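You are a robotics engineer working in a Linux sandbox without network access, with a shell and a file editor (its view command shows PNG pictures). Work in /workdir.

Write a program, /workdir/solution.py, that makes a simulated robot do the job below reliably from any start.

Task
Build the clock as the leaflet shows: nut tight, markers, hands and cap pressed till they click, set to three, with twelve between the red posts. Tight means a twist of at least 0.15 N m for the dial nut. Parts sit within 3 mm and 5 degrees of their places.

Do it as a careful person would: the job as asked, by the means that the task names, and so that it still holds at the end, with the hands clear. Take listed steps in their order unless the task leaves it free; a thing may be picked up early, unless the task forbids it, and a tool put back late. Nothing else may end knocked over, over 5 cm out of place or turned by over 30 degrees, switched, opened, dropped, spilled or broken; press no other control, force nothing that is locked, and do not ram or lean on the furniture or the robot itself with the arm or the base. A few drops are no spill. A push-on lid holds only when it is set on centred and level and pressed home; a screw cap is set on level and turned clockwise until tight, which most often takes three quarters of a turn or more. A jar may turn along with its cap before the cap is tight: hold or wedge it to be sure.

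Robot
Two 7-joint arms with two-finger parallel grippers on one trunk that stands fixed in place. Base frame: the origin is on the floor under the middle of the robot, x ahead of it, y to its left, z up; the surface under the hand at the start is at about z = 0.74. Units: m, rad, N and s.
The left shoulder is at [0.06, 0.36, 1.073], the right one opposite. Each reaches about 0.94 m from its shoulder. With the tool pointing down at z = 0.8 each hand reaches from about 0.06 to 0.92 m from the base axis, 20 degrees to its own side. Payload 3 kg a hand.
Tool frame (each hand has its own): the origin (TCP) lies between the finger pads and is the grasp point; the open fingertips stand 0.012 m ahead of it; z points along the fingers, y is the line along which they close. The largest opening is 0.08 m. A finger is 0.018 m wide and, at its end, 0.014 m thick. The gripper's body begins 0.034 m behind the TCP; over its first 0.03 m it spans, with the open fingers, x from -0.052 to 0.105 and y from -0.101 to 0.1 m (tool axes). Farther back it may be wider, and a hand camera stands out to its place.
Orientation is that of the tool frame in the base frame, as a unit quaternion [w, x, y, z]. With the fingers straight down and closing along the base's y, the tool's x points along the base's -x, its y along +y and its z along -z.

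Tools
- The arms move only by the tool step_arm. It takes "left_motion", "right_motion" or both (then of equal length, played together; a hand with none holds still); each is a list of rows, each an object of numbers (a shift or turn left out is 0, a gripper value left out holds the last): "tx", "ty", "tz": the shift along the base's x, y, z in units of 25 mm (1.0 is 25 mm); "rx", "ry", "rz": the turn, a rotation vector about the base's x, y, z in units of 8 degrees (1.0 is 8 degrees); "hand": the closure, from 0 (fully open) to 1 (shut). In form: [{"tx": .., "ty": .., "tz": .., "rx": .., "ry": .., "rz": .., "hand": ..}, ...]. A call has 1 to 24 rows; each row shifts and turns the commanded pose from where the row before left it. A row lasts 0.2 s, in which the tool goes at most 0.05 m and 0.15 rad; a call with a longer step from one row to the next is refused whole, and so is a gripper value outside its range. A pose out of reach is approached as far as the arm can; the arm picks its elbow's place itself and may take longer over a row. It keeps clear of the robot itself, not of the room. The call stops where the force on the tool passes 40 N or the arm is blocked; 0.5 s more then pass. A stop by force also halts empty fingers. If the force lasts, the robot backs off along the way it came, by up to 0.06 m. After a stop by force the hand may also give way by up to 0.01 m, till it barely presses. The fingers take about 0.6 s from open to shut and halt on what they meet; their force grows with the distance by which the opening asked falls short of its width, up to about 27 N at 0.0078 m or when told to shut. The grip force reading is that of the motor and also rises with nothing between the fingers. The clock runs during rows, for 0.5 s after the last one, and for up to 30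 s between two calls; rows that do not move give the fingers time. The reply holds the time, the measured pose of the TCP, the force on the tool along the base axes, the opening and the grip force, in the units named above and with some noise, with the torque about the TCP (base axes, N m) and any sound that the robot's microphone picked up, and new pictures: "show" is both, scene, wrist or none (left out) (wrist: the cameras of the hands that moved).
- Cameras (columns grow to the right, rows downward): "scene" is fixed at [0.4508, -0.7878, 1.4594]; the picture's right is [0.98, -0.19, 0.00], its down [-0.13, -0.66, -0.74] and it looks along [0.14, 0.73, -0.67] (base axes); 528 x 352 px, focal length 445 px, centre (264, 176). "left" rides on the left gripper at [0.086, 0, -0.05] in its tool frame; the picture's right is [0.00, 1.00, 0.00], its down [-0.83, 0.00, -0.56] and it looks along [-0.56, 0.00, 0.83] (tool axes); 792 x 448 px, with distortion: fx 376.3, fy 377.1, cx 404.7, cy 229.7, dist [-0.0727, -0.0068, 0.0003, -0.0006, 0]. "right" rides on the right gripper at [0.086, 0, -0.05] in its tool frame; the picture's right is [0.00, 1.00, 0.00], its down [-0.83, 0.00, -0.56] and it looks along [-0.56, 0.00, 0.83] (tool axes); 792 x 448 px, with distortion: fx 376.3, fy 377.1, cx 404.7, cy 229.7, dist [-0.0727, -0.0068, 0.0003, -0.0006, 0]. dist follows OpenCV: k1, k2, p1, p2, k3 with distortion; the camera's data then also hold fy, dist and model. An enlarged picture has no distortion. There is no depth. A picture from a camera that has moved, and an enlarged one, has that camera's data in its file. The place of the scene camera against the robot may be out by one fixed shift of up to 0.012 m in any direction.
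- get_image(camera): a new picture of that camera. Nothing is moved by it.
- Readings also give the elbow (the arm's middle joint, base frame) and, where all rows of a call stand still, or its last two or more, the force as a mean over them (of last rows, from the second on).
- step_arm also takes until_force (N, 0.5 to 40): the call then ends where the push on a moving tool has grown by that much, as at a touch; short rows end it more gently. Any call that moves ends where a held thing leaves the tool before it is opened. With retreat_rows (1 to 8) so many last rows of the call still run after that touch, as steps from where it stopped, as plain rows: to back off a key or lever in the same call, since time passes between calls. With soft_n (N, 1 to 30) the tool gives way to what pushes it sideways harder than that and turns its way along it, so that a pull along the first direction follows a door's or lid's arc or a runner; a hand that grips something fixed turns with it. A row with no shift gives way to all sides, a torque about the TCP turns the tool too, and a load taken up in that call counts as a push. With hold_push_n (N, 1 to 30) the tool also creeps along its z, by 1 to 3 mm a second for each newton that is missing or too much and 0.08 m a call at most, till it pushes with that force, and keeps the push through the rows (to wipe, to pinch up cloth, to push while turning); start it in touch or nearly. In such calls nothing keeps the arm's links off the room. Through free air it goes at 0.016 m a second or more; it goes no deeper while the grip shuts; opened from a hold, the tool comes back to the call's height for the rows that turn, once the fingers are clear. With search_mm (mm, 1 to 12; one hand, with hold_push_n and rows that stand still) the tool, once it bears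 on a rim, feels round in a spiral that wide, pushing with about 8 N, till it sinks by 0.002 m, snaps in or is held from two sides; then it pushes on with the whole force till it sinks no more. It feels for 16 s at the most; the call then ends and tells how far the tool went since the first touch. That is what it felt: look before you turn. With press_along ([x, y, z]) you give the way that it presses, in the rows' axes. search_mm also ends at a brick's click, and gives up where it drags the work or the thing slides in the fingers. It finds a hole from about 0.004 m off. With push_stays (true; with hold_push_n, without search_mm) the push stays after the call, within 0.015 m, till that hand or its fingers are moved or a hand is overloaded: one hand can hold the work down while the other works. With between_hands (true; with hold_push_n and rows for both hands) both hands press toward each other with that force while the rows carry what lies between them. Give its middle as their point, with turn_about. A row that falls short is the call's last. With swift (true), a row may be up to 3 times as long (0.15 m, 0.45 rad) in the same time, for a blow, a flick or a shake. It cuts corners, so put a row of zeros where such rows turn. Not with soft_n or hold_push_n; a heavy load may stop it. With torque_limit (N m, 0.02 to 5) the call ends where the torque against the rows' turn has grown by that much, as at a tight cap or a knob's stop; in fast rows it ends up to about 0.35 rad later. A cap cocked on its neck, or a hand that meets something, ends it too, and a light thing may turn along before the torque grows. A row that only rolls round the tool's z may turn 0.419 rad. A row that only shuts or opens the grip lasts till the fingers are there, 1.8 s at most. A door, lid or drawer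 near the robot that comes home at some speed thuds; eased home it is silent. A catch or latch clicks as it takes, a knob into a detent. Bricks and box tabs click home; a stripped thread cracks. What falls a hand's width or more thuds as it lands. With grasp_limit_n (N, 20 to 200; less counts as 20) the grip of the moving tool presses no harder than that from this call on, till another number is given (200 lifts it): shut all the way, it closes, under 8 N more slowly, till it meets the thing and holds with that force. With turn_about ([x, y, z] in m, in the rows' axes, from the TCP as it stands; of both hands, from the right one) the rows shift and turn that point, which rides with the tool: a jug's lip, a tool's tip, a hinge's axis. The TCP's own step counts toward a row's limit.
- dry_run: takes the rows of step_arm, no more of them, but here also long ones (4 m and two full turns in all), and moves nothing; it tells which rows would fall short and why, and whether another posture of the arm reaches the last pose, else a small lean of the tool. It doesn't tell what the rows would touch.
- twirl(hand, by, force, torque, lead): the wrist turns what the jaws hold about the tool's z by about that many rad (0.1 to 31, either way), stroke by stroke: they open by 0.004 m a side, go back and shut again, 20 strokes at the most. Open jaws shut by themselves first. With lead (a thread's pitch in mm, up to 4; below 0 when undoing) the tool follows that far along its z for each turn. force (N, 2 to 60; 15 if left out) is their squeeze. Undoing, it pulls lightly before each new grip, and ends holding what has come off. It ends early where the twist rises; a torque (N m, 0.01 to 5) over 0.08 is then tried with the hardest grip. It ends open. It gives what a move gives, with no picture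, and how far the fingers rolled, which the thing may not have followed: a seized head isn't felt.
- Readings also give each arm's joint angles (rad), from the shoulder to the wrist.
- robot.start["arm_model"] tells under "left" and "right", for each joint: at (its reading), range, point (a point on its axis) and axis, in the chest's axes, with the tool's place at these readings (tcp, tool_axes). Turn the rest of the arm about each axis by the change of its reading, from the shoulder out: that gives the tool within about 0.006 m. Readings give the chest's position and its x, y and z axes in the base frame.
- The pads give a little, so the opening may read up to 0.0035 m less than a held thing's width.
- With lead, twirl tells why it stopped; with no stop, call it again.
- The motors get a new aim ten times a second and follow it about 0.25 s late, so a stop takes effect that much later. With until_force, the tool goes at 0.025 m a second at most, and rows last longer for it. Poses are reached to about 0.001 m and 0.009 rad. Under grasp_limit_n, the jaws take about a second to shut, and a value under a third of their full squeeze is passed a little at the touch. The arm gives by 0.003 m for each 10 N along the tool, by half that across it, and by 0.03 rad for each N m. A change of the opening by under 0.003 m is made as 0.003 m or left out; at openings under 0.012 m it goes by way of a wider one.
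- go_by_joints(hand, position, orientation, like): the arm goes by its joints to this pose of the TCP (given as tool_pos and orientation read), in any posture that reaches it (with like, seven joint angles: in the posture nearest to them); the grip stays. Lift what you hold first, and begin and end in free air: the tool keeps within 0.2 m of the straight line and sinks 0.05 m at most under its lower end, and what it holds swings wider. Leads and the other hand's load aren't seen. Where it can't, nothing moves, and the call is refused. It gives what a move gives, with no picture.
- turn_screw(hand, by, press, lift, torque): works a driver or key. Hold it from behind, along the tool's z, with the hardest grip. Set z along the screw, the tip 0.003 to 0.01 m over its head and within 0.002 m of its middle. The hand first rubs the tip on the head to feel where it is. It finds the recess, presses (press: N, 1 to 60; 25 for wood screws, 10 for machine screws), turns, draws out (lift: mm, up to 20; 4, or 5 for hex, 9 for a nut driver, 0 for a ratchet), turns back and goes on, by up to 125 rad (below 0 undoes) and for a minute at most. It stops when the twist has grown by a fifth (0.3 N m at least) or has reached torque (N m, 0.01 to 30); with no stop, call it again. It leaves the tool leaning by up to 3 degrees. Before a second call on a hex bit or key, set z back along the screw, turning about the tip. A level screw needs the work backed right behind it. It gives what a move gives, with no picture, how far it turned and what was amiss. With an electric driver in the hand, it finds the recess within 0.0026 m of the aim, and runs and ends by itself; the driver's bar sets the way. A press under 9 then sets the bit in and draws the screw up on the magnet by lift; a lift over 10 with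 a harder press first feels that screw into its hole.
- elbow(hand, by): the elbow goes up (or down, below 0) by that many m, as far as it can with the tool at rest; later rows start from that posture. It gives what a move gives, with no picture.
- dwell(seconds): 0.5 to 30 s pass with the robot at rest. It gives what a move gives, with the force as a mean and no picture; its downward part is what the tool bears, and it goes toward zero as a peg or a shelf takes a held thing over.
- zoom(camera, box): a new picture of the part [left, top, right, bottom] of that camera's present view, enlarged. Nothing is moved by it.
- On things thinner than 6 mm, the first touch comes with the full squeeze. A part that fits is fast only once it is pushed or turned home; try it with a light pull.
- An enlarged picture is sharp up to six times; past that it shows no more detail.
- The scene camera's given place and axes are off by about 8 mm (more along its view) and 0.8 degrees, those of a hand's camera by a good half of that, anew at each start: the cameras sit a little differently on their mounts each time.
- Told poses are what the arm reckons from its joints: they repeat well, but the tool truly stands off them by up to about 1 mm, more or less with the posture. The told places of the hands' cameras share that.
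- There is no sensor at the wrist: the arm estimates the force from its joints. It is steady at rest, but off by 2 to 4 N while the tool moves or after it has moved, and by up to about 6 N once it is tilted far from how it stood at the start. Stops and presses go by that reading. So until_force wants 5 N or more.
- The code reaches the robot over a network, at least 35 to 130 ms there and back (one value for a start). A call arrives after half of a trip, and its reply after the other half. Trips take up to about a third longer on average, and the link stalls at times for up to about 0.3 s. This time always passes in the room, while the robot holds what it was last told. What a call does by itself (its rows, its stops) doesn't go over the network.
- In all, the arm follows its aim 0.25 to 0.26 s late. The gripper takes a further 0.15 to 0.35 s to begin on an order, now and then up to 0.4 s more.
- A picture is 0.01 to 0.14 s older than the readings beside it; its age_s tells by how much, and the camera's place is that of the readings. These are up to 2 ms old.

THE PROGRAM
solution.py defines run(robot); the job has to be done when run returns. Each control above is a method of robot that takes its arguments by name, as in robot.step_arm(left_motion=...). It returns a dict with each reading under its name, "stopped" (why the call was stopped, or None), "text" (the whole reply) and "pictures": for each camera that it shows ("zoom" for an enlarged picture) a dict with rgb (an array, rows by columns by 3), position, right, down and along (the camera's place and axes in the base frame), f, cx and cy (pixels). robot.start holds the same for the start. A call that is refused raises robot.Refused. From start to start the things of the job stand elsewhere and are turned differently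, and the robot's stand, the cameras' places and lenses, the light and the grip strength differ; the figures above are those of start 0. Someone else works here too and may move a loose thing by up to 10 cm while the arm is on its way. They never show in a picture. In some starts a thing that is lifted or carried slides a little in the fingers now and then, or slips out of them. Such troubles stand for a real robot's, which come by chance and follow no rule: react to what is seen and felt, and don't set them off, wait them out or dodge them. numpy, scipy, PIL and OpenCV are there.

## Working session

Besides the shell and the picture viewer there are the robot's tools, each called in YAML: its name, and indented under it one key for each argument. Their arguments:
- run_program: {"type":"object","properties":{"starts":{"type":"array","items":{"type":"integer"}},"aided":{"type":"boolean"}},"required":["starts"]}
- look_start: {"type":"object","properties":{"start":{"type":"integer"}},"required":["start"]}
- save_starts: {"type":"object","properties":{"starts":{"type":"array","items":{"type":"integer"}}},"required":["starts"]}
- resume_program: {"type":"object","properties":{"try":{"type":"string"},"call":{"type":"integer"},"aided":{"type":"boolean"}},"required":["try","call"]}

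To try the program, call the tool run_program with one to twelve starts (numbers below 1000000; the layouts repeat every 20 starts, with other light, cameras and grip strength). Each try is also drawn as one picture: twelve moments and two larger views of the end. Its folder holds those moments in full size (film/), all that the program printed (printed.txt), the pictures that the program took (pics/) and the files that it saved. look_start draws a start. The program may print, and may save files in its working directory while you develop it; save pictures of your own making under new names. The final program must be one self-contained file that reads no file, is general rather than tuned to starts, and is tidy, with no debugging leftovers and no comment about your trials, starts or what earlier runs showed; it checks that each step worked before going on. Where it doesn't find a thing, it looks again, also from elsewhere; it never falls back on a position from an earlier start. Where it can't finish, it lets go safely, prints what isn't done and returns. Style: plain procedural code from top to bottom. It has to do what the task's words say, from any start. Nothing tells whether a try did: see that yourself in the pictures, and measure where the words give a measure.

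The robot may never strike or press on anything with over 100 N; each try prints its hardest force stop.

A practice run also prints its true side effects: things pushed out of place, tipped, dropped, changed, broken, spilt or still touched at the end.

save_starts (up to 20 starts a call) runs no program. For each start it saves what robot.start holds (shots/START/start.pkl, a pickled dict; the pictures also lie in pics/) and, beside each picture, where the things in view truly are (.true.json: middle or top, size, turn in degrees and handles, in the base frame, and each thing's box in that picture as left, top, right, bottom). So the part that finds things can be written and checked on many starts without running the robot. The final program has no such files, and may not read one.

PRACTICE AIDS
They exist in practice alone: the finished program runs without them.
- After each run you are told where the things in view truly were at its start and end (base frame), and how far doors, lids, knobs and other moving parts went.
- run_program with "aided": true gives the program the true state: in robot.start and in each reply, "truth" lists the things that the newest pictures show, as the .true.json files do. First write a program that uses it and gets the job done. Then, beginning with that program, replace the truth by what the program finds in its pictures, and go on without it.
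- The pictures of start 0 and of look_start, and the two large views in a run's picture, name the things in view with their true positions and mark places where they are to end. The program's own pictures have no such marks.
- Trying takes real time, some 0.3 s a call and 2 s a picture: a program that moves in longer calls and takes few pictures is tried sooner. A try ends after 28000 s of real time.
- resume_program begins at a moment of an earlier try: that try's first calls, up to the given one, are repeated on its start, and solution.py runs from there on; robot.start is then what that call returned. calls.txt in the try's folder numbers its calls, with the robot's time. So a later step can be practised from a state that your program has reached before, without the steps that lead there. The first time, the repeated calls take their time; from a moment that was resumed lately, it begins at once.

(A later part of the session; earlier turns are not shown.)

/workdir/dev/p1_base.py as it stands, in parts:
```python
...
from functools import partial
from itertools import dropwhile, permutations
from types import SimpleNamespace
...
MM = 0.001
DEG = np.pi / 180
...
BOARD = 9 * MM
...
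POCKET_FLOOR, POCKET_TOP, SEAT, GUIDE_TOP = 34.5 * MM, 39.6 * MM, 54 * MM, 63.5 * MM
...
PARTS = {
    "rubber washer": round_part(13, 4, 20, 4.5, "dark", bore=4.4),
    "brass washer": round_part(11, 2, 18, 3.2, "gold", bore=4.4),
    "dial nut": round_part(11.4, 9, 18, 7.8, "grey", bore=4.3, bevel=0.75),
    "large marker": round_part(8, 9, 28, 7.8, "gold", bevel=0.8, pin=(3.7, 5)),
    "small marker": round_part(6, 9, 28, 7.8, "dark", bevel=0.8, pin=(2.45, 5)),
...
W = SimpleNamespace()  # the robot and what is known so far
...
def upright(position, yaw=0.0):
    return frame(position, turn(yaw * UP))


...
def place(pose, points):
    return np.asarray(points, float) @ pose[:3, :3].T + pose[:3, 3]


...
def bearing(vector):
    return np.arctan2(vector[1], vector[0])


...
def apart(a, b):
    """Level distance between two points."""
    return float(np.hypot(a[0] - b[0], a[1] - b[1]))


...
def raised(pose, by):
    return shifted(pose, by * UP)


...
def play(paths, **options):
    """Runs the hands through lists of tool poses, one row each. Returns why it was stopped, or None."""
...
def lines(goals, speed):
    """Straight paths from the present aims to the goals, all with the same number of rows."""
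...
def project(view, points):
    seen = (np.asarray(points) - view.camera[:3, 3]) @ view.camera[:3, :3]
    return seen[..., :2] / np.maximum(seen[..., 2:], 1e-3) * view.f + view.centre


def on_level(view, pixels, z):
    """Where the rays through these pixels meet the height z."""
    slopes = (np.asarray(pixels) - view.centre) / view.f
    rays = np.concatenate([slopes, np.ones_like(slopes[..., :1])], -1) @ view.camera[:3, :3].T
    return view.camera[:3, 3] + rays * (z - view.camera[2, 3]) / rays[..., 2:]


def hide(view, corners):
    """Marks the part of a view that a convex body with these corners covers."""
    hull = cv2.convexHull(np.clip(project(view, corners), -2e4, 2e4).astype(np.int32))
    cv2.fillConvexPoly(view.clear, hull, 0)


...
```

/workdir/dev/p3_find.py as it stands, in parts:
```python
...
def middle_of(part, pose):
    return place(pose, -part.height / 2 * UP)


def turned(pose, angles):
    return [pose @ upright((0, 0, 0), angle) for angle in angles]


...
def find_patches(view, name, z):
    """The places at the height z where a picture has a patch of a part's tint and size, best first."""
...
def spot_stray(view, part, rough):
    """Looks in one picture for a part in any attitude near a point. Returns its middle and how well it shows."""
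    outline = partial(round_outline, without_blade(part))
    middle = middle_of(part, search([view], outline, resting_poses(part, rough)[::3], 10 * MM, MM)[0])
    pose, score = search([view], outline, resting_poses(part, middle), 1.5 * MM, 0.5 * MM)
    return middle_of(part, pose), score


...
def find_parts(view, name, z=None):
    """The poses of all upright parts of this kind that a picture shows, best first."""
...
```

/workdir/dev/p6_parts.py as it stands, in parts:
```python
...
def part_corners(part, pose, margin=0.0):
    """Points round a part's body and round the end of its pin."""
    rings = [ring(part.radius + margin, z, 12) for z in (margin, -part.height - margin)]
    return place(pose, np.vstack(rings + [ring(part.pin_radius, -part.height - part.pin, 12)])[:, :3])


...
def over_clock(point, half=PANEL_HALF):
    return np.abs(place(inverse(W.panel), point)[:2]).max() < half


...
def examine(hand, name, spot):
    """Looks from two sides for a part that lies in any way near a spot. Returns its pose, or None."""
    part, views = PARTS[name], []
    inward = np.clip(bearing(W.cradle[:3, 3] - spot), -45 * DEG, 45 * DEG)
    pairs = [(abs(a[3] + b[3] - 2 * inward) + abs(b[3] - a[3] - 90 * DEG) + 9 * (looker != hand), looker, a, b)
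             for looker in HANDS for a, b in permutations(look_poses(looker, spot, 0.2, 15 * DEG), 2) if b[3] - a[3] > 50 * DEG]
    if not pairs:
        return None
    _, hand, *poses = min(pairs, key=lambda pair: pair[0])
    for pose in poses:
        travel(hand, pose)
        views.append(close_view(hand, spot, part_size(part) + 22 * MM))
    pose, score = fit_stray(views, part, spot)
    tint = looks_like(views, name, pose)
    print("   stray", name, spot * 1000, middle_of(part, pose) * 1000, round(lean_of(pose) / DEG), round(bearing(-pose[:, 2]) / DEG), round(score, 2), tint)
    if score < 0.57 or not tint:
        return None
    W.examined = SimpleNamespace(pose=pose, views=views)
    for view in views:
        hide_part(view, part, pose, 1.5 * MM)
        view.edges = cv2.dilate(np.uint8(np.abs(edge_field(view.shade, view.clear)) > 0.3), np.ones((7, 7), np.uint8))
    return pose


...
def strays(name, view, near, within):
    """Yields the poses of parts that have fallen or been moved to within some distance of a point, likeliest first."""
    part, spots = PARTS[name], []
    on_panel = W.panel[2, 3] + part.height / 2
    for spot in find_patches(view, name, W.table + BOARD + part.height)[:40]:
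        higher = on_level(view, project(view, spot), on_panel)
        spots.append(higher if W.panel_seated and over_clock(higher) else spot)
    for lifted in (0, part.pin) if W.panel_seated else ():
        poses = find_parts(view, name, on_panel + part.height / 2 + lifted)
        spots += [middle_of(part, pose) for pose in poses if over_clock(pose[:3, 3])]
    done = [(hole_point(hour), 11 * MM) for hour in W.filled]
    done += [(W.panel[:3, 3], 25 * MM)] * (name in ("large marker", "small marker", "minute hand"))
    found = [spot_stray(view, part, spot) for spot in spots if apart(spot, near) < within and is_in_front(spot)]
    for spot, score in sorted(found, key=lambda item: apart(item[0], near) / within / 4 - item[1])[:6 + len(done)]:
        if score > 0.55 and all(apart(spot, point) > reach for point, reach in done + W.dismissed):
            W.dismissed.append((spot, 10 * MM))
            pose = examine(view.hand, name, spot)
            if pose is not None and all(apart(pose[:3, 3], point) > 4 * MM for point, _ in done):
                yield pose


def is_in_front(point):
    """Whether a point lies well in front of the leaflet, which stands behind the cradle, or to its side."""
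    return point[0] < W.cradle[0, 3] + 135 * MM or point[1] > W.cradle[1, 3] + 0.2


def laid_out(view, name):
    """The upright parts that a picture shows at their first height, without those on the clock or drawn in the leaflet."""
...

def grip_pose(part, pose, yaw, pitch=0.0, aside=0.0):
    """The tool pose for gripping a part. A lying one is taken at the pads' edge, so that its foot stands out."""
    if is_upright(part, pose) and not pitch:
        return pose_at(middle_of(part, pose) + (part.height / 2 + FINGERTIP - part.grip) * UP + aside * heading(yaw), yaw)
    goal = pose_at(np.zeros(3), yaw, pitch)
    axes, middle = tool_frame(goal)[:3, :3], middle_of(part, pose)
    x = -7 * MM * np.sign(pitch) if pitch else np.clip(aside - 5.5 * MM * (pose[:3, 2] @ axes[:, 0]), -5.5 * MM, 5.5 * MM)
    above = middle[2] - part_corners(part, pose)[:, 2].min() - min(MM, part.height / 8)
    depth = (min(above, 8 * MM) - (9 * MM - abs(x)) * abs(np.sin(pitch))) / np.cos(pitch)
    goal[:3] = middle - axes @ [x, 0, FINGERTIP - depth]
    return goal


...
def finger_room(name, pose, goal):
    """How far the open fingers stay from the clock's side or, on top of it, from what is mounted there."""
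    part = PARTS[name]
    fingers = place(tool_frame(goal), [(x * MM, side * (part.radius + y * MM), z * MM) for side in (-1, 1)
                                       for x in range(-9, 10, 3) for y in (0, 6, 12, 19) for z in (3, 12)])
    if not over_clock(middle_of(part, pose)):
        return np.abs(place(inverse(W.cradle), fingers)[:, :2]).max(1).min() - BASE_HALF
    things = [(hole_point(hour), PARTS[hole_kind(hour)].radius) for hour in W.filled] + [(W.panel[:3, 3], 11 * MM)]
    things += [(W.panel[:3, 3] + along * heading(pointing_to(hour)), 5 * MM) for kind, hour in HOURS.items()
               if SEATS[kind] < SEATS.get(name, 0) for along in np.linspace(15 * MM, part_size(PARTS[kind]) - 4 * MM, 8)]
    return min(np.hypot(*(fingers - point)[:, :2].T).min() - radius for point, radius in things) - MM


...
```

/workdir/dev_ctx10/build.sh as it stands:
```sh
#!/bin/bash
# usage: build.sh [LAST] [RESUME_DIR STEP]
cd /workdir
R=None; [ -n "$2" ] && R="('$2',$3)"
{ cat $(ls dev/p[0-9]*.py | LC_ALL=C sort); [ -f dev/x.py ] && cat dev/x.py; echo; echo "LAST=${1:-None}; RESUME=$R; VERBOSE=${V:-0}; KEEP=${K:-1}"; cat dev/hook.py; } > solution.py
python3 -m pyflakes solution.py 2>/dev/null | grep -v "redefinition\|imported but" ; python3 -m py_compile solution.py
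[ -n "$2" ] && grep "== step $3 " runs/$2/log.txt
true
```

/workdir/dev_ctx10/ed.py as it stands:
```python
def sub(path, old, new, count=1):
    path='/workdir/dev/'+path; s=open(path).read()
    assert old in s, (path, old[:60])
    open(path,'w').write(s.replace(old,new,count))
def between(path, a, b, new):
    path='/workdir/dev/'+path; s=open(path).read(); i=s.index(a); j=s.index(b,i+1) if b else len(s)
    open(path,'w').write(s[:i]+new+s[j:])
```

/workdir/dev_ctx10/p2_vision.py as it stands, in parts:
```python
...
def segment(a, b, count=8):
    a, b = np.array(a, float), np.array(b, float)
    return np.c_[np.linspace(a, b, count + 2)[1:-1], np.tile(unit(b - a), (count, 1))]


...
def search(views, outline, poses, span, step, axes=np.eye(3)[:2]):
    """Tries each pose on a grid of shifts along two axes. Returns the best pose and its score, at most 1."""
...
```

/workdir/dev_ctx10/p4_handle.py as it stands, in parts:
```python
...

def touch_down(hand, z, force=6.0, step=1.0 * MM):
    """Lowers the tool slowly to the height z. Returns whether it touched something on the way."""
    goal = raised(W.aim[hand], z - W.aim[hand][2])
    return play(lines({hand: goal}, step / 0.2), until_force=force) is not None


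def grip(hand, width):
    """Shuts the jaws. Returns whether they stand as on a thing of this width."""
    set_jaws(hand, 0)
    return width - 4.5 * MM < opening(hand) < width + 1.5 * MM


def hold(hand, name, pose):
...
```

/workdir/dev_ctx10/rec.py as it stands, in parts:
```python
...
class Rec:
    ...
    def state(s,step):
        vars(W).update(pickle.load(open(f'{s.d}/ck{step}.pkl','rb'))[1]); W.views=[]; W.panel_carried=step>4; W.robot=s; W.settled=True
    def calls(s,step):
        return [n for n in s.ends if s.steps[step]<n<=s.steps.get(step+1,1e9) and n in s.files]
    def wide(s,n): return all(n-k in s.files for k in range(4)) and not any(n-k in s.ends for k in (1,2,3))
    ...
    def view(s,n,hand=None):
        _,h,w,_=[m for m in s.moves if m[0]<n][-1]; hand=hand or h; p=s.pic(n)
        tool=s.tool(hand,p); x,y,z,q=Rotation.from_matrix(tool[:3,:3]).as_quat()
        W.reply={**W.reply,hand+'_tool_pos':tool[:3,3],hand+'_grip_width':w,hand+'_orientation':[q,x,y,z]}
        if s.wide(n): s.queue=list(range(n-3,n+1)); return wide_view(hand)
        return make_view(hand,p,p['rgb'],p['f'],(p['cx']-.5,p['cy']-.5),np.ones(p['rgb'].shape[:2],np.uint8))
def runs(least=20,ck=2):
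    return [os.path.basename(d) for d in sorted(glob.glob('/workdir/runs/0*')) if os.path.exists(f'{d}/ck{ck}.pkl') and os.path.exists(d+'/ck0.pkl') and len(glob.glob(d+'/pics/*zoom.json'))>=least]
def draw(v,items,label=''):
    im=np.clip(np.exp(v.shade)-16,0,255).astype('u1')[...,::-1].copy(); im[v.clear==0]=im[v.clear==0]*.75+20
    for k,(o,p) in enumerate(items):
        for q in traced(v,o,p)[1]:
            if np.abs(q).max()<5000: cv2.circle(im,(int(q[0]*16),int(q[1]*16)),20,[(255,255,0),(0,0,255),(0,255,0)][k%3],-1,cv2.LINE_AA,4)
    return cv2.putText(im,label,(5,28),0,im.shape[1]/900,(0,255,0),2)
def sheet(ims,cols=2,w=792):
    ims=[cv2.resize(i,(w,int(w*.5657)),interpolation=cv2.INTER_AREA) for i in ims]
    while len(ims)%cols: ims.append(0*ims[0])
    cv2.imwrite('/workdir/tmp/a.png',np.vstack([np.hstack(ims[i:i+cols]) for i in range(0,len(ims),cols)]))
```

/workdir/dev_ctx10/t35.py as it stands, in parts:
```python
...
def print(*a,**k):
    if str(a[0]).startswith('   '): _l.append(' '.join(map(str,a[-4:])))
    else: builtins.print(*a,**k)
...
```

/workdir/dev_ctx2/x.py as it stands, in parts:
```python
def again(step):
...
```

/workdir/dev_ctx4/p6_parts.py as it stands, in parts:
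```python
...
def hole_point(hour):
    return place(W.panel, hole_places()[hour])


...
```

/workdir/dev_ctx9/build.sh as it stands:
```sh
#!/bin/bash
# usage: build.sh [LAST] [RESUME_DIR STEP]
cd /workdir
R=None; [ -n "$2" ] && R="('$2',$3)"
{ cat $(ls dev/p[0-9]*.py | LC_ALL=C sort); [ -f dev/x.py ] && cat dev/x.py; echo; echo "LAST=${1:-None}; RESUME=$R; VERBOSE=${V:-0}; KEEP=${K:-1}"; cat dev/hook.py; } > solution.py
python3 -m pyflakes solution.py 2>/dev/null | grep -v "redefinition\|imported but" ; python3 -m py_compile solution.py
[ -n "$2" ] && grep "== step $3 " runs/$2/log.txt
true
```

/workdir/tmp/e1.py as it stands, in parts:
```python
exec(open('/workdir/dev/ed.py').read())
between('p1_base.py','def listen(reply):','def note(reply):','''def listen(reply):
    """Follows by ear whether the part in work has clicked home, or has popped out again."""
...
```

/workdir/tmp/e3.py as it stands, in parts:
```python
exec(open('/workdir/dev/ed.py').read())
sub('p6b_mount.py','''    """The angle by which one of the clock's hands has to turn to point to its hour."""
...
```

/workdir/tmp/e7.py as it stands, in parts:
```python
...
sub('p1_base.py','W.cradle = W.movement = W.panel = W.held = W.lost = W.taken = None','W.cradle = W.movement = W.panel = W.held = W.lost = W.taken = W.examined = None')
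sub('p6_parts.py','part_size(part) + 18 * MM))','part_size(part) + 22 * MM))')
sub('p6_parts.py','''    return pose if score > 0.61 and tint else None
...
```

View /workdir/tmp/a.png

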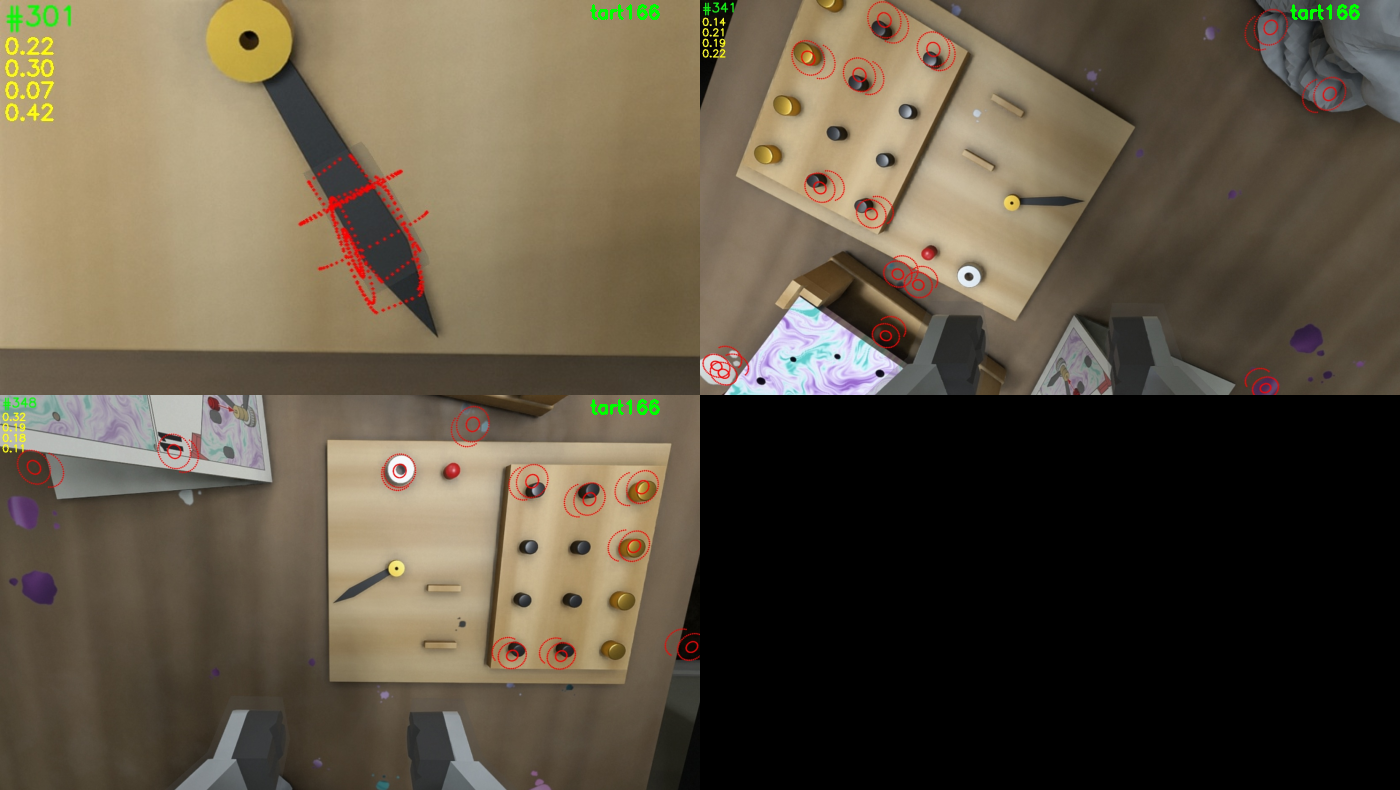

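```bash
cd /workdir && cat > /tmp/e.py <<'E'
exec(open('/workdir/dev/ed.py').read())
sub('p6_parts.py','    if score < 0.57 or not tint:','    if score < 0.57 or not tint or part_corners(part, pose)[:, 2].min() < W.table - 4 * MM:')
sub('p6_parts.py','''    part, spots = PARTS[name], []
    on_panel''','''    part = PARTS[name]
    spots = [middle_of(part, pose) for pose in laid_out(view, name)]
    on_panel''')
sub('p6_parts.py','''    for spot, score in sorted(found, key=lambda item: apart(item[0], near) / within / 4 - item[1])[:6 + len(done)]:
        if score > 0.55 and all(apart(spot, point) > reach for point, reach in done + W.dismissed):
            W.dismissed.append((spot, 10 * MM))
            pose = examine(view.hand, name, spot)
            if pose is not None and all(apart(pose[:3, 3], point) > 4 * MM for point, _ in done):
                yield pose
''','''    fresh = (spot for spot, score in sorted(found, key=lambda item: apart(item[0], near) / within / 4 - item[1])
             if score > 0.55 and all(apart(spot, point) > reach for point, reach in done + W.dismissed))
    for spot in islice(fresh, 6):
        W.dismissed.append((spot, 10 * MM))
        pose = examine(view.hand, name, spot)
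        if pose is not None and all(apart(pose[:3, 3], point) > 4 * MM for point, _ in done):
            yield pose
''')
sub('p1_base.py','import dropwhile, permutations','import dropwhile, islice, permutations')
between('p4_handle.py','def touch_down','def grip','''def touch_down(hand, z, force=6.0, step=1.0 * MM):
    """Lowers the tool slowly to the height z. Returns whether it touched something on the way.
    The force reading is noisy, so a touch well above that height counts only if it comes again."""
    for _ in range(2):
        goal = raised(W.aim[hand], z - W.aim[hand][2])
        touched = play(lines({hand: goal}, step / 0.2), until_force=force) is not None
        if not touched or W.aim[hand][2] < z + 9 * MM:
            break
    return touched


''')
E
python3 /tmp/e.py; grep -B6 -A8 "pop" runs/058_start161/log.txt | cut -c1-190; grep -h -B3 -A3 "at 40 N" runs/058*/log.txt | cut -c1-200
```

```text
   hole 6 [-0.04 -0.13  0.06] 1.0
  #354 t583 step_arm 2  l [495.7 -88.4 819.5] F[ 2. -1.  0.] w14.7 
  #355 t585 step_arm 7 {'until_force': 6.0} l [496.3 -88.8 813.3] F[ 2. -1.  4.] w14.3 
   down [ 0.37 -0.44  0.16]
  #356 t587 step_arm 8 {'hold_push_n': 20, 'press_along': [0, 0, -1]} l [496.8 -88.8 812.4] F[-1.  4. 20.] w14.3 heard: snap
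   pushed True
  #357 t589 step_arm 1{'hand': 0.69625}  l [496.6 -88.9 813.2] F[ 3. -1. -2.] w24.5 heard: pop
  #358 t590 step_arm 2  l [495.7 -88.8 832.7] F[ 3. -1. -1.] w24.5 
  #359 t591 step_arm 1  l [496.8 -87.6 861.9] F[ 2. -1.  1.] w24.5 
   dial [-0.01 -0.41  0.12] 0.93
   sits [ 0.11 -0.35  0.95] 0.69 0.9
  #363 t594 step_arm 1{'hand': 1.0}  l [497.  -87.9 862.1] F[ 2. -2.  2.] w0.0 
  #364 t594 step_arm 1  l [496.5 -89.2 842. ] F[ 4. -1.  2.] w0.0 
  #365 t599 step_arm 20 {'until_force': 6.0} l [496.7 -89.2 822.8] F[ 4. -0.  1.] w0.0 stopped in row 20 (left hand): the force on the tool changed by as much as was asked; the commanded pos
  #366 t601 step_arm 8 {'hold_push_n': 28, 'press_along': [0, 0, -1]} l [496.9 -88.9 821.5] F[-3.  8. 28.] w0.0 heard: snap
  #482 t758 step_arm 1{'hand': 1.0}  l [ 504.4 -177.6  861.3] F[ 1. -1.  0.] w0.0 
  #483 t759 step_arm 1  l [ 503.8 -178.2  841.2] F[ 2.  1. -1.] w0.0 
  #484 t763 step_arm 20 {'until_force': 6.0} l [ 504.  -178.5  822.8] F[ 2. -1.  3.] w0.0 stopped in row 17 (left hand): the force on the tool changed by as much as was asked; the commanded pose now l
  #485 t764 step_arm 8 {'hold_push_n': 28, 'press_along': [0, 0, -1]} l [ 504.2 -178.7  821.8] F[2. 3. 3.] w0.0 heard: snap  stopped in row 4 (left hand): the force on the tool passed its limit at 40 
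   top press [ 0.39 -1.09  1.49] True
  #486 t766 step_arm 2  l [ 504.4 -178.4  851.5] F[2. 0. 1.] w0.0 
== step 9 large marker 3 call 487 real 587 elbow y 0.37
--
  #741 t1101 step_arm 3  l [ 567.1 -126.5  880.5] F[-1. -0.  1.] w6.0 
  #742 t1102 step_arm 1  l [ 567.8 -126.6  862. ] F[1. 0. 2.] w6.0 
  #743 t1106 step_arm 19 {'until_force': 6.0} l [ 568.1 -127.   843.2] F[0. 0. 3.] w6.0 stopped in row 19 (left hand): the force on the tool changed by as much as was asked; the commanded pose now lie
  #744 t1108 step_arm 8 {'hold_push_n': 30, 'press_along': [0, 0, -1]} l [ 569.1 -127.7  841.9] F[-2.  1.  5.] w6.0 heard: snap  stopped in row 5 (left hand): the force on the tool passed its limit at
   top press [ 1.31 -0.95 -0.78] True
  #745 t1108 step_arm 2  l [ 568.6 -127.4  870.9] F[-0. -0. -0.] w6.0 
== step 21 cap call 746 real 829 elbow y 0.36
```

```bash
cd /workdir && cat > /tmp/e.py <<'E'
exec(open('/workdir/dev/ed.py').read())
between('p6_parts.py','def strays(','def is_in_front','''def stray_spots(name, view):
    """The points at which a picture may show a part that lies about, on the table, the tray or the panel."""
    part, spots = PARTS[name], []
    on_panel = W.panel[2, 3] + part.height / 2
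    for spot in find_patches(view, name, W.table + BOARD + part.height)[:40]:
        higher = on_level(view, project(view, spot), on_panel)
        spots.append(higher if W.panel_seated and over_clock(higher) else spot)
    for lifted in (0, part.pin) if W.panel_seated else ():
        poses = find_parts(view, name, on_panel + part.height / 2 + lifted)
        spots += [middle_of(part, pose) for pose in poses if over_clock(pose[:3, 3])]
    return spots


def strays(name, view, near, within):
    """Yields the poses of parts that have fallen or been moved to within some distance of a point, likeliest first.
    Markers that seem to stand in their rack come last."""
    def rank(spot, score):
        racked = part.pin > 0 and any(apart(spot, point) < 8 * MM for point in standing)
        return apart(spot, near) / within / 4 - score + racked

    part = PARTS[name]
    standing = [middle_of(part, pose) for pose in laid_out(view, name)]
    done = [(hole_point(hour), 11 * MM) for hour in W.filled]
    done += [(W.panel[:3, 3], 25 * MM)] * (name in ("large marker", "small marker", "minute hand"))
    found = [spot_stray(view, part, spot) for spot in standing + stray_spots(name, view)
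             if apart(spot, near) < within and is_in_front(spot)]
    fresh = (spot for spot, score in sorted(found, key=lambda item: rank(*item))
             if score > 0.55 and all(apart(spot, point) > reach for point, reach in done + W.dismissed))
    for spot in islice(fresh, 6):
        W.dismissed.append((spot, 10 * MM))
        pose = examine(view.hand, name, spot)
        if pose is not None and all(apart(pose[:3, 3], point) > 4 * MM for point, _ in done):
            yield pose


''')
E
python3 /tmp/e.py; dev/build.sh; grep -n "Trouble\|stray\|== step 1[0-9]\|thud" runs/055_start128/log.txt | cut -c1-170 | head -30
```

```text
69:Trouble with the movement: the cradle is not where it was
379:== step 10 large marker 4 call 481 real 857 elbow y 0.30
405:== step 11 small marker 1 call 507 real 878 elbow y 0.31
433:== step 12 small marker 2 call 535 real 904 elbow y 0.38
460:== step 13 small marker 3 call 562 real 925 elbow y 0.38
486:== step 14 small marker 4 call 588 real 947 elbow y 0.28
515:== step 15 small marker 5 call 615 real 982 elbow y 0.32
530:Trouble with the small marker 5: the small marker slipped out of the fingers
554:   stray small marker [593.5   81.   758.61] [592.85  76.39 763.18] 0 -180 0.89 True
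582:== step 16 small marker 6 call 695 real 1047 elbow y 0.30
609:== step 17 small marker 7 call 727 real 1072 elbow y 0.32
635:== step 18 small marker 8 call 753 real 1092 elbow y 0.29
645:   stray small marker [625.25 -91.29 764.19] [632.64 -84.54 751.25] 75 136 0.19 False
652:   stray small marker [ 541.51 -154.6   764.18] [ 526.09 -153.38  776.68] 13 -131 0.32 False
665:   stray small marker [669.07 -81.11 764.18] [672.03 -85.4  779.54] 80 17 0.3 False
674:   stray small marker [657.32 -44.14 764.21] [660.45 -38.73 761.09] 87 17 0.36 False
696:   stray small marker [666.12 -67.59 764.24] [656.28 -79.3  746.37] 94 -162 0.34 True
704:   stray small marker [476.5  -56.5  758.61] [472.84 -62.38 744.99] 73 108 0.28 False
713:   stray small marker [ 526.5  -459.5   758.61] [ 520.7  -448.43  757.52] 29 53 0.78 False
720:   stray small marker [401.5   32.5  758.61] [399.7   28.09 776.99] 74 -179 0.2 False
732:   stray small marker [818.5  155.5  758.61] [827.45 154.2  752.92] 74 75 0.29 False
733:Trouble with the small marker 8: the small marker was not found
753:   stray small marker [625.34 -93.62 764.13] [ 629.23 -102.47  766.64] 93 -17 0.18 False
769:   stray small marker [668.97 -81.22 764.18] [672.33 -86.4  779.32] 79 17 0.29 False
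781:   stray small marker [657.34 -44.08 764.22] [660.39 -37.87 763.11] 87 17 0.36 False
803:   stray small marker [668.07 -67.2  764.21] [666.21 -62.69 779.49] 69 -163 0.27 False
811:   stray small marker [476.   -57.   758.61] [469.28 -54.61 756.74] 86 -43 0.27 False
820:   stray small marker [ 526.5  -459.5   758.61] [ 520.78 -448.45  757.16] 28 54 0.78 False
827:   stray small marker [402.    37.5  758.61] [410.68  28.52 740.78] 106 1 0.35 True
836:   stray small marker [ 521.5  -471.    758.61] [ 525.61 -479.82  747.31] 15 -17 0.47 True
```

```bash
cd /workdir && sed -n 524,531p runs/055_start128/log.txt | cut -c1-200; grep "   cradle" runs/055_start128/log.txt | tail -1; python3 - <<'E'
exec(open('/workdir/dev/rec.py').read())
r=Rec('055_start128'); print([n for n in r.calls(18) if r.wide(n)][:14], [n for n in r.calls(15) if r.wide(n)])
r.state(18)
ws=[n for n in r.calls(18) if r.wide(n)][:10]
sheet([draw(r.view(n),[],str(n)) for n in ws[:8]],2,900)
E
```

```text
  #626 t952 step_arm 1{'hand': 1.0}  l [592.2 167.9 772.5] F[ 0. -0.  1.] w10.4 
   grip [ 0.11 -0.01  4.54] 0 False
  #627 t953 step_arm 3  l [591.9 168.1 782.3] F[ 1. -1.  0.] w10.4 
  #628 t954 step_arm 3  l [591.8 168.7 880.1] F[1. 1. 0.] w10.4 
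  #629 t956 step_arm 7  l [639.4 -73.4 880.5] F[1. 1. 0.] w10.4 
  #630 t957 step_arm 1  l [639.2 -74.2 876.3] F[0. 0. 1.] w0.0 
Trouble with the small marker 5: the small marker slipped out of the fingers
  #633 t961 step_arm 1{'hand': 0.9}  l [639.2 -74.1 876. ] F[0. 1. 1.] w8.1 
   cradle [ 589.47 -128.83  741.11] 16.8 0.98
[764, 778, 794, 806, 822, 838, 850, 864, 945, 959, 969, 981, 1000, 1016] [656]
```

View /workdir/tmp/a.png

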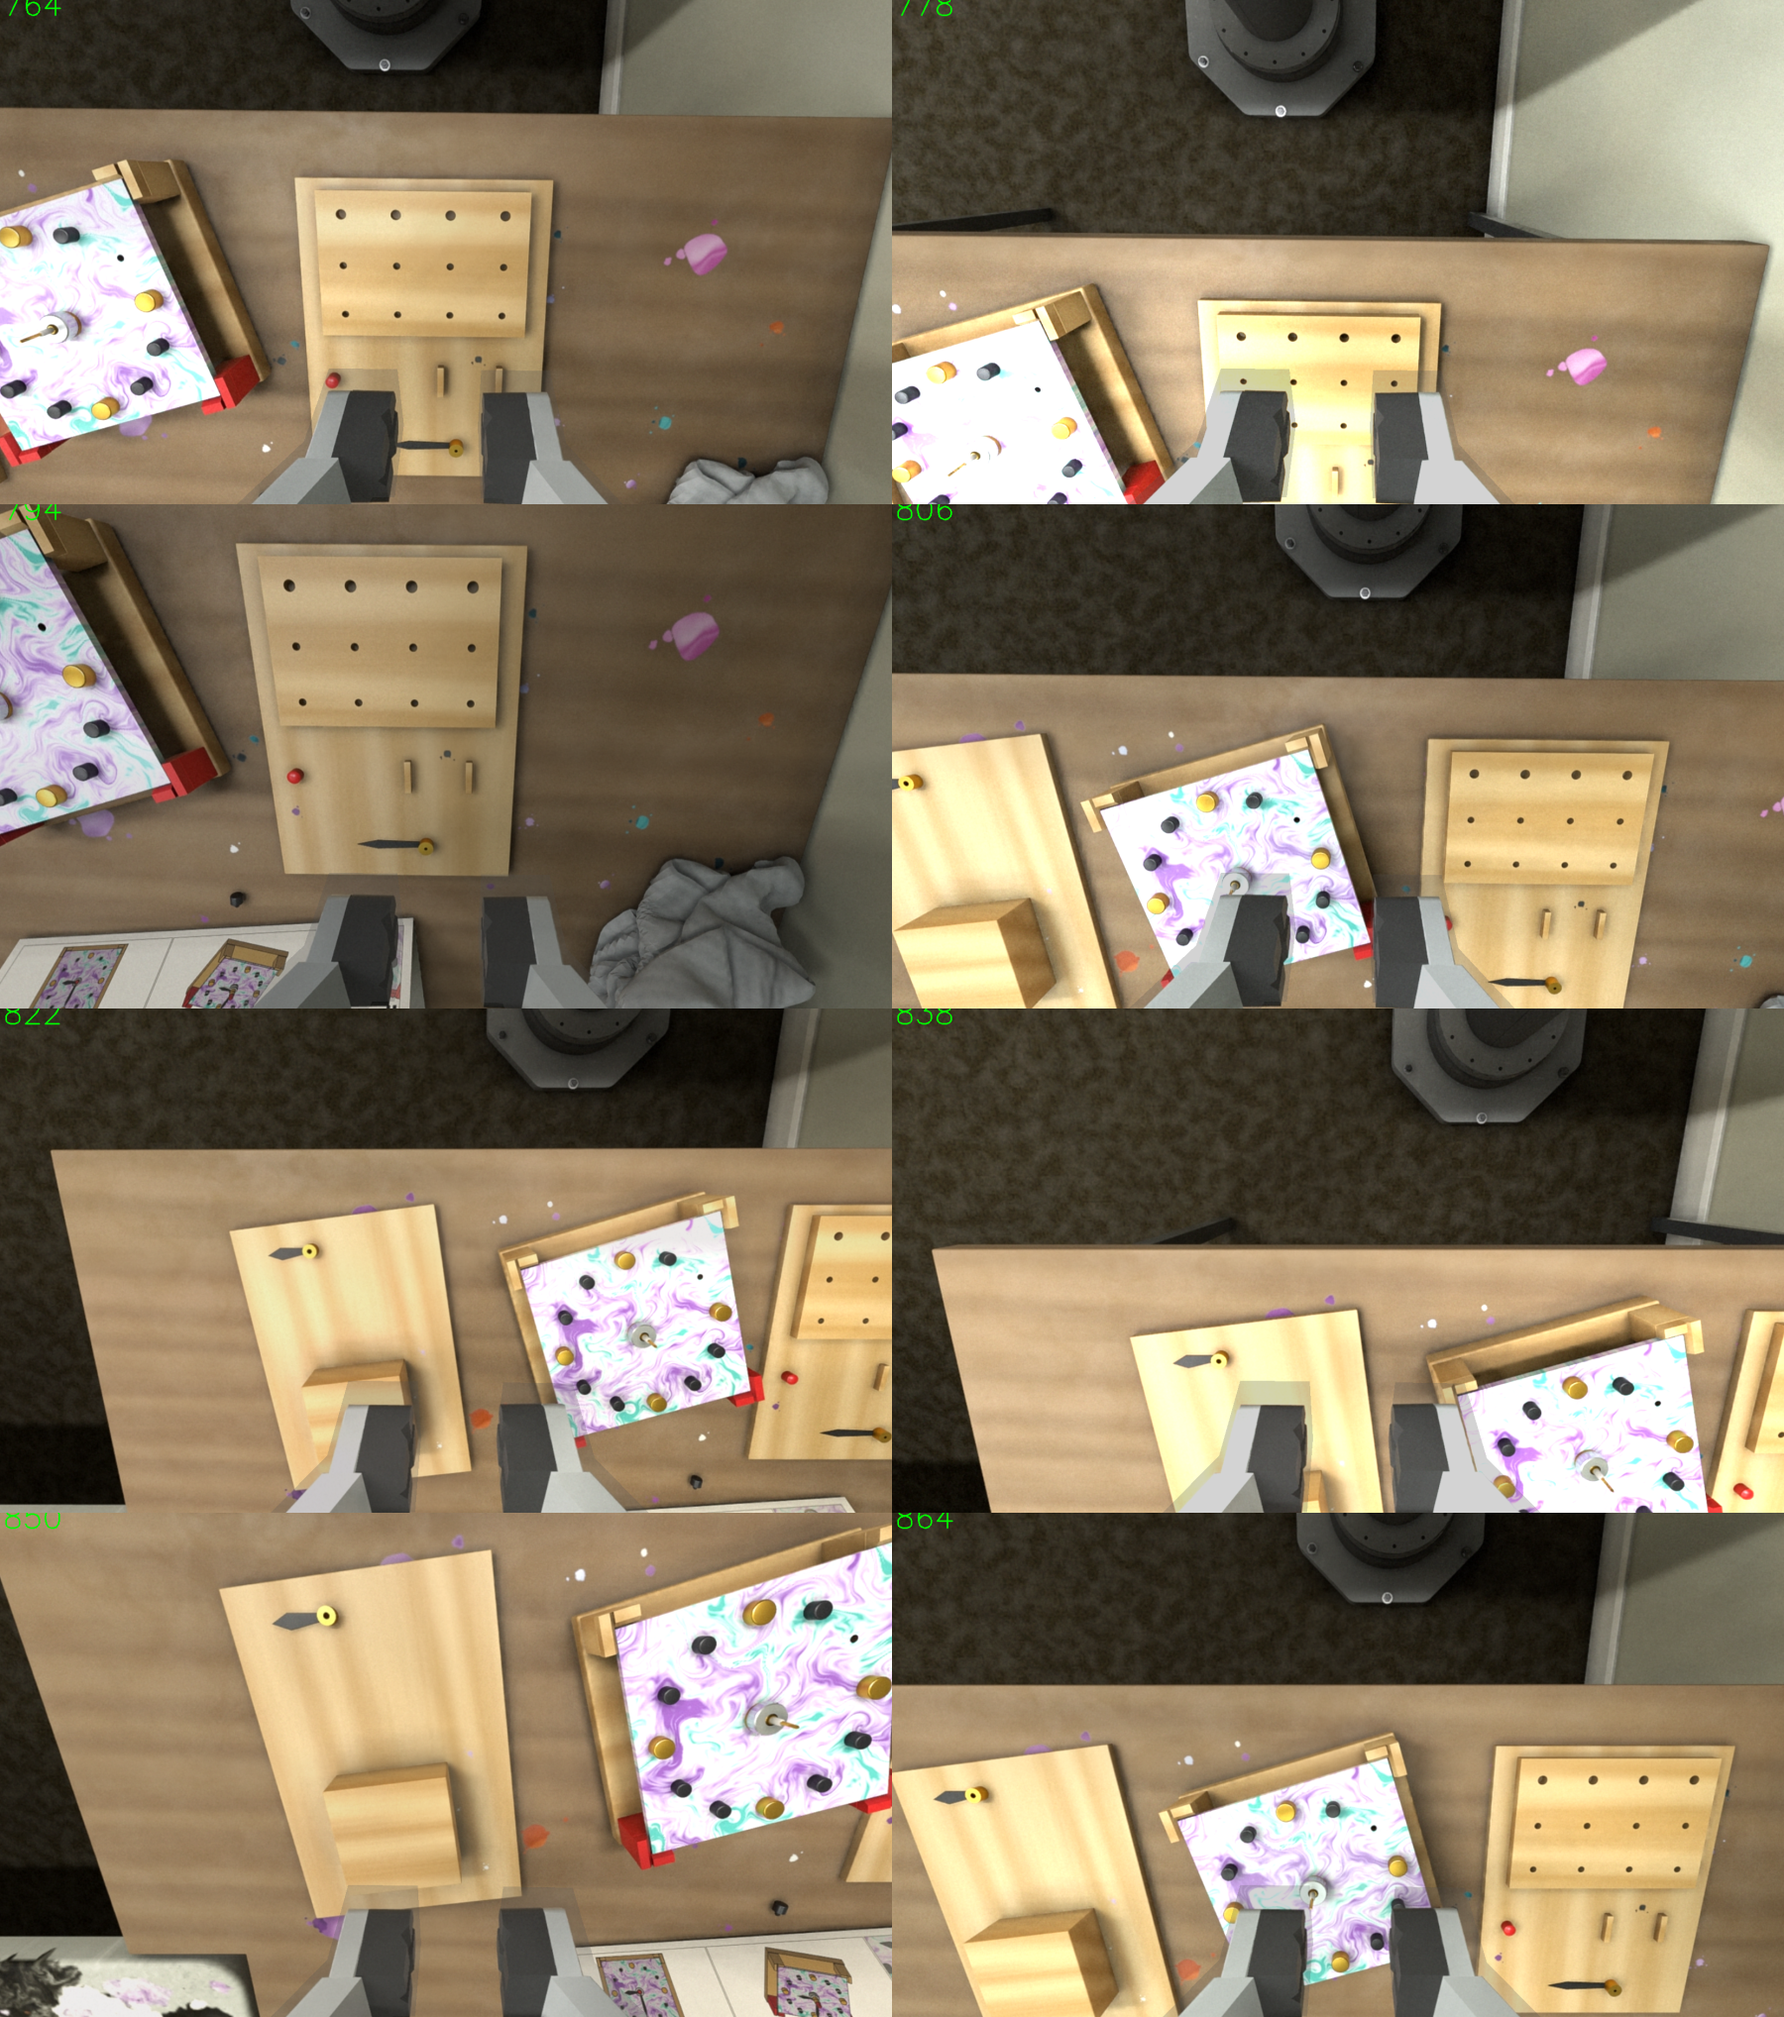

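```bash
cd /workdir && cat > dev/t49.py <<'E'
exec(open('/workdir/dev/rec.py').read())
def foot(eye):
    return segment((0, -0.15, 0), (0, 0.15, 0), 60)
def find_leaflet(view):
    view = SimpleNamespace(**{**vars(view), "clear": view.clear.copy(), "fields": {}})
    hide(view, place(W.cradle, [(x, y, z) for x in (-0.106, 0.106) for y in (-0.106, 0.106) for z in (0, GUIDE_TOP)]))
    out=[]
    for ahead in np.arange(125, 330, 10) * MM:
        poses = turned(upright(W.cradle[:3, 3] + [ahead, 0, 0]), np.arange(-20, 20, 0.5) * DEG)
        out.append(search([view], foot, poses, 5 * MM, MM, np.diag([1, 0, 0])[:2]))
    return out
ims=[]; seen=set()
for run in runs(20,3)[::-1]:
    lay=int(run.split('start')[1])%20
    if run[:3]<'047' or lay in seen: continue
    r=Rec(run); r.state(3)
    ws=[n for n in r.ends if n in r.files and r.wide(n)]
    pos=lambda n:[m for m in r.moves if m[0]<n][-1][3]
    n=max(ws,key=lambda n:pos(n)[0]-.3*abs(pos(n)[1]-W.cradle[1,3]))
    seen.add(lay); v=r.view(n); out=find_leaflet(v)
    hit=next(((p,s) for p,s in out if s>.5),None)
    print(run,n,np.round(pos(n),2),' '.join(f'{s*10:.0f}' for p,s in out),None if hit is None else (round((hit[0][0,3]-W.cradle[0,3])*1000),round(bearing(hit[0][:,0])/DEG)))
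    ims.append(draw(v,[(foot,hit[0])] if hit else [],run))
sheet(ims,4,480)
E
python3 dev/t49.py
```

```text
058_start174 35 [0.53 0.17 1.02] 4 4 5 7 4 3 2 2 2 2 2 2 2 1 0 0 0 0 0 0 0 (150, 7)
058_start172 8 [ 0.51 -0.3   1.08] 0 1 2 3 5 10 10 8 3 2 1 1 0 1 1 1 1 1 0 0 0 (180, 4)
058_start168 252 [0.6  0.2  1.02] 2 1 1 0 0 0 0 1 1 1 2 3 6 10 8 4 3 2 1 1 1 (250, 3)
058_start167 662 [ 0.51 -0.3   1.08] 0 1 1 1 1 2 2 2 3 5 10 9 4 3 2 2 1 0 1 1 0 (220, -5)
058_start166 334 [0.6  0.16 0.95] 2 3 3 7 10 6 4 4 4 2 2 3 2 2 3 8 7 2 2 1 1 (160, 4)
058_start163 287 [0.6  0.2  1.02] 1 0 0 0 0 0 0 1 1 1 1 1 2 7 10 8 3 2 3 3 1 (260, 7)
058_start162 35 [0.53 0.17 1.02] 2 3 5 7 9 6 3 2 2 1 1 0 0 0 0 0 0 0 0 0 0 (160, 3)
058_start161 35 [0.53 0.17 1.02] 1 1 1 1 1 1 1 2 3 4 6 10 7 4 3 4 3 2 2 1 1 (230, -4)
056_start157 250 [0.53 0.17 1.02] 1 1 2 2 2 4 5 5 4 3 2 0 0 0 0 0 0 0 0 0 0 None
056_start149 1317 [ 0.62 -0.14  1.04] 1 1 2 2 2 5 8 5 2 1 1 0 0 0 0 0 1 0 1 1 3 (186, 4)
056_start145 220 [0.6  0.2  1.02] 1 2 3 4 7 10 8 3 3 3 2 1 1 2 2 2 1 1 0 0 0 (170, -2)
056_start140 259 [0.6  0.2  1.02] 1 1 2 2 2 3 8 10 7 3 2 2 1 1 1 1 2 1 1 0 0 (190, 4)
055_start139 693 [ 0.51 -0.3   1.08] 0 0 1 1 1 3 8 5 3 6 6 4 3 2 2 2 3 3 6 5 1 (186, 4)
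055_start136 225 [0.53 0.17 1.02] 0 1 1 1 0 0 1 1 1 2 2 5 10 8 4 3 2 1 1 0 0 (240, -5)
051_start110 8 [ 0.51 -0.3   1.08] 0 0 0 1 1 2 2 5 10 7 5 4 3 2 2 1 0 1 2 3 2 (200, 10)
047_start91 705 [ 0.51 -0.3   1.08] 1 2 2 4 10 10 5 4 2 2 1 1 1 0 0 0 0 0 0 0 0 (170, -2)
```

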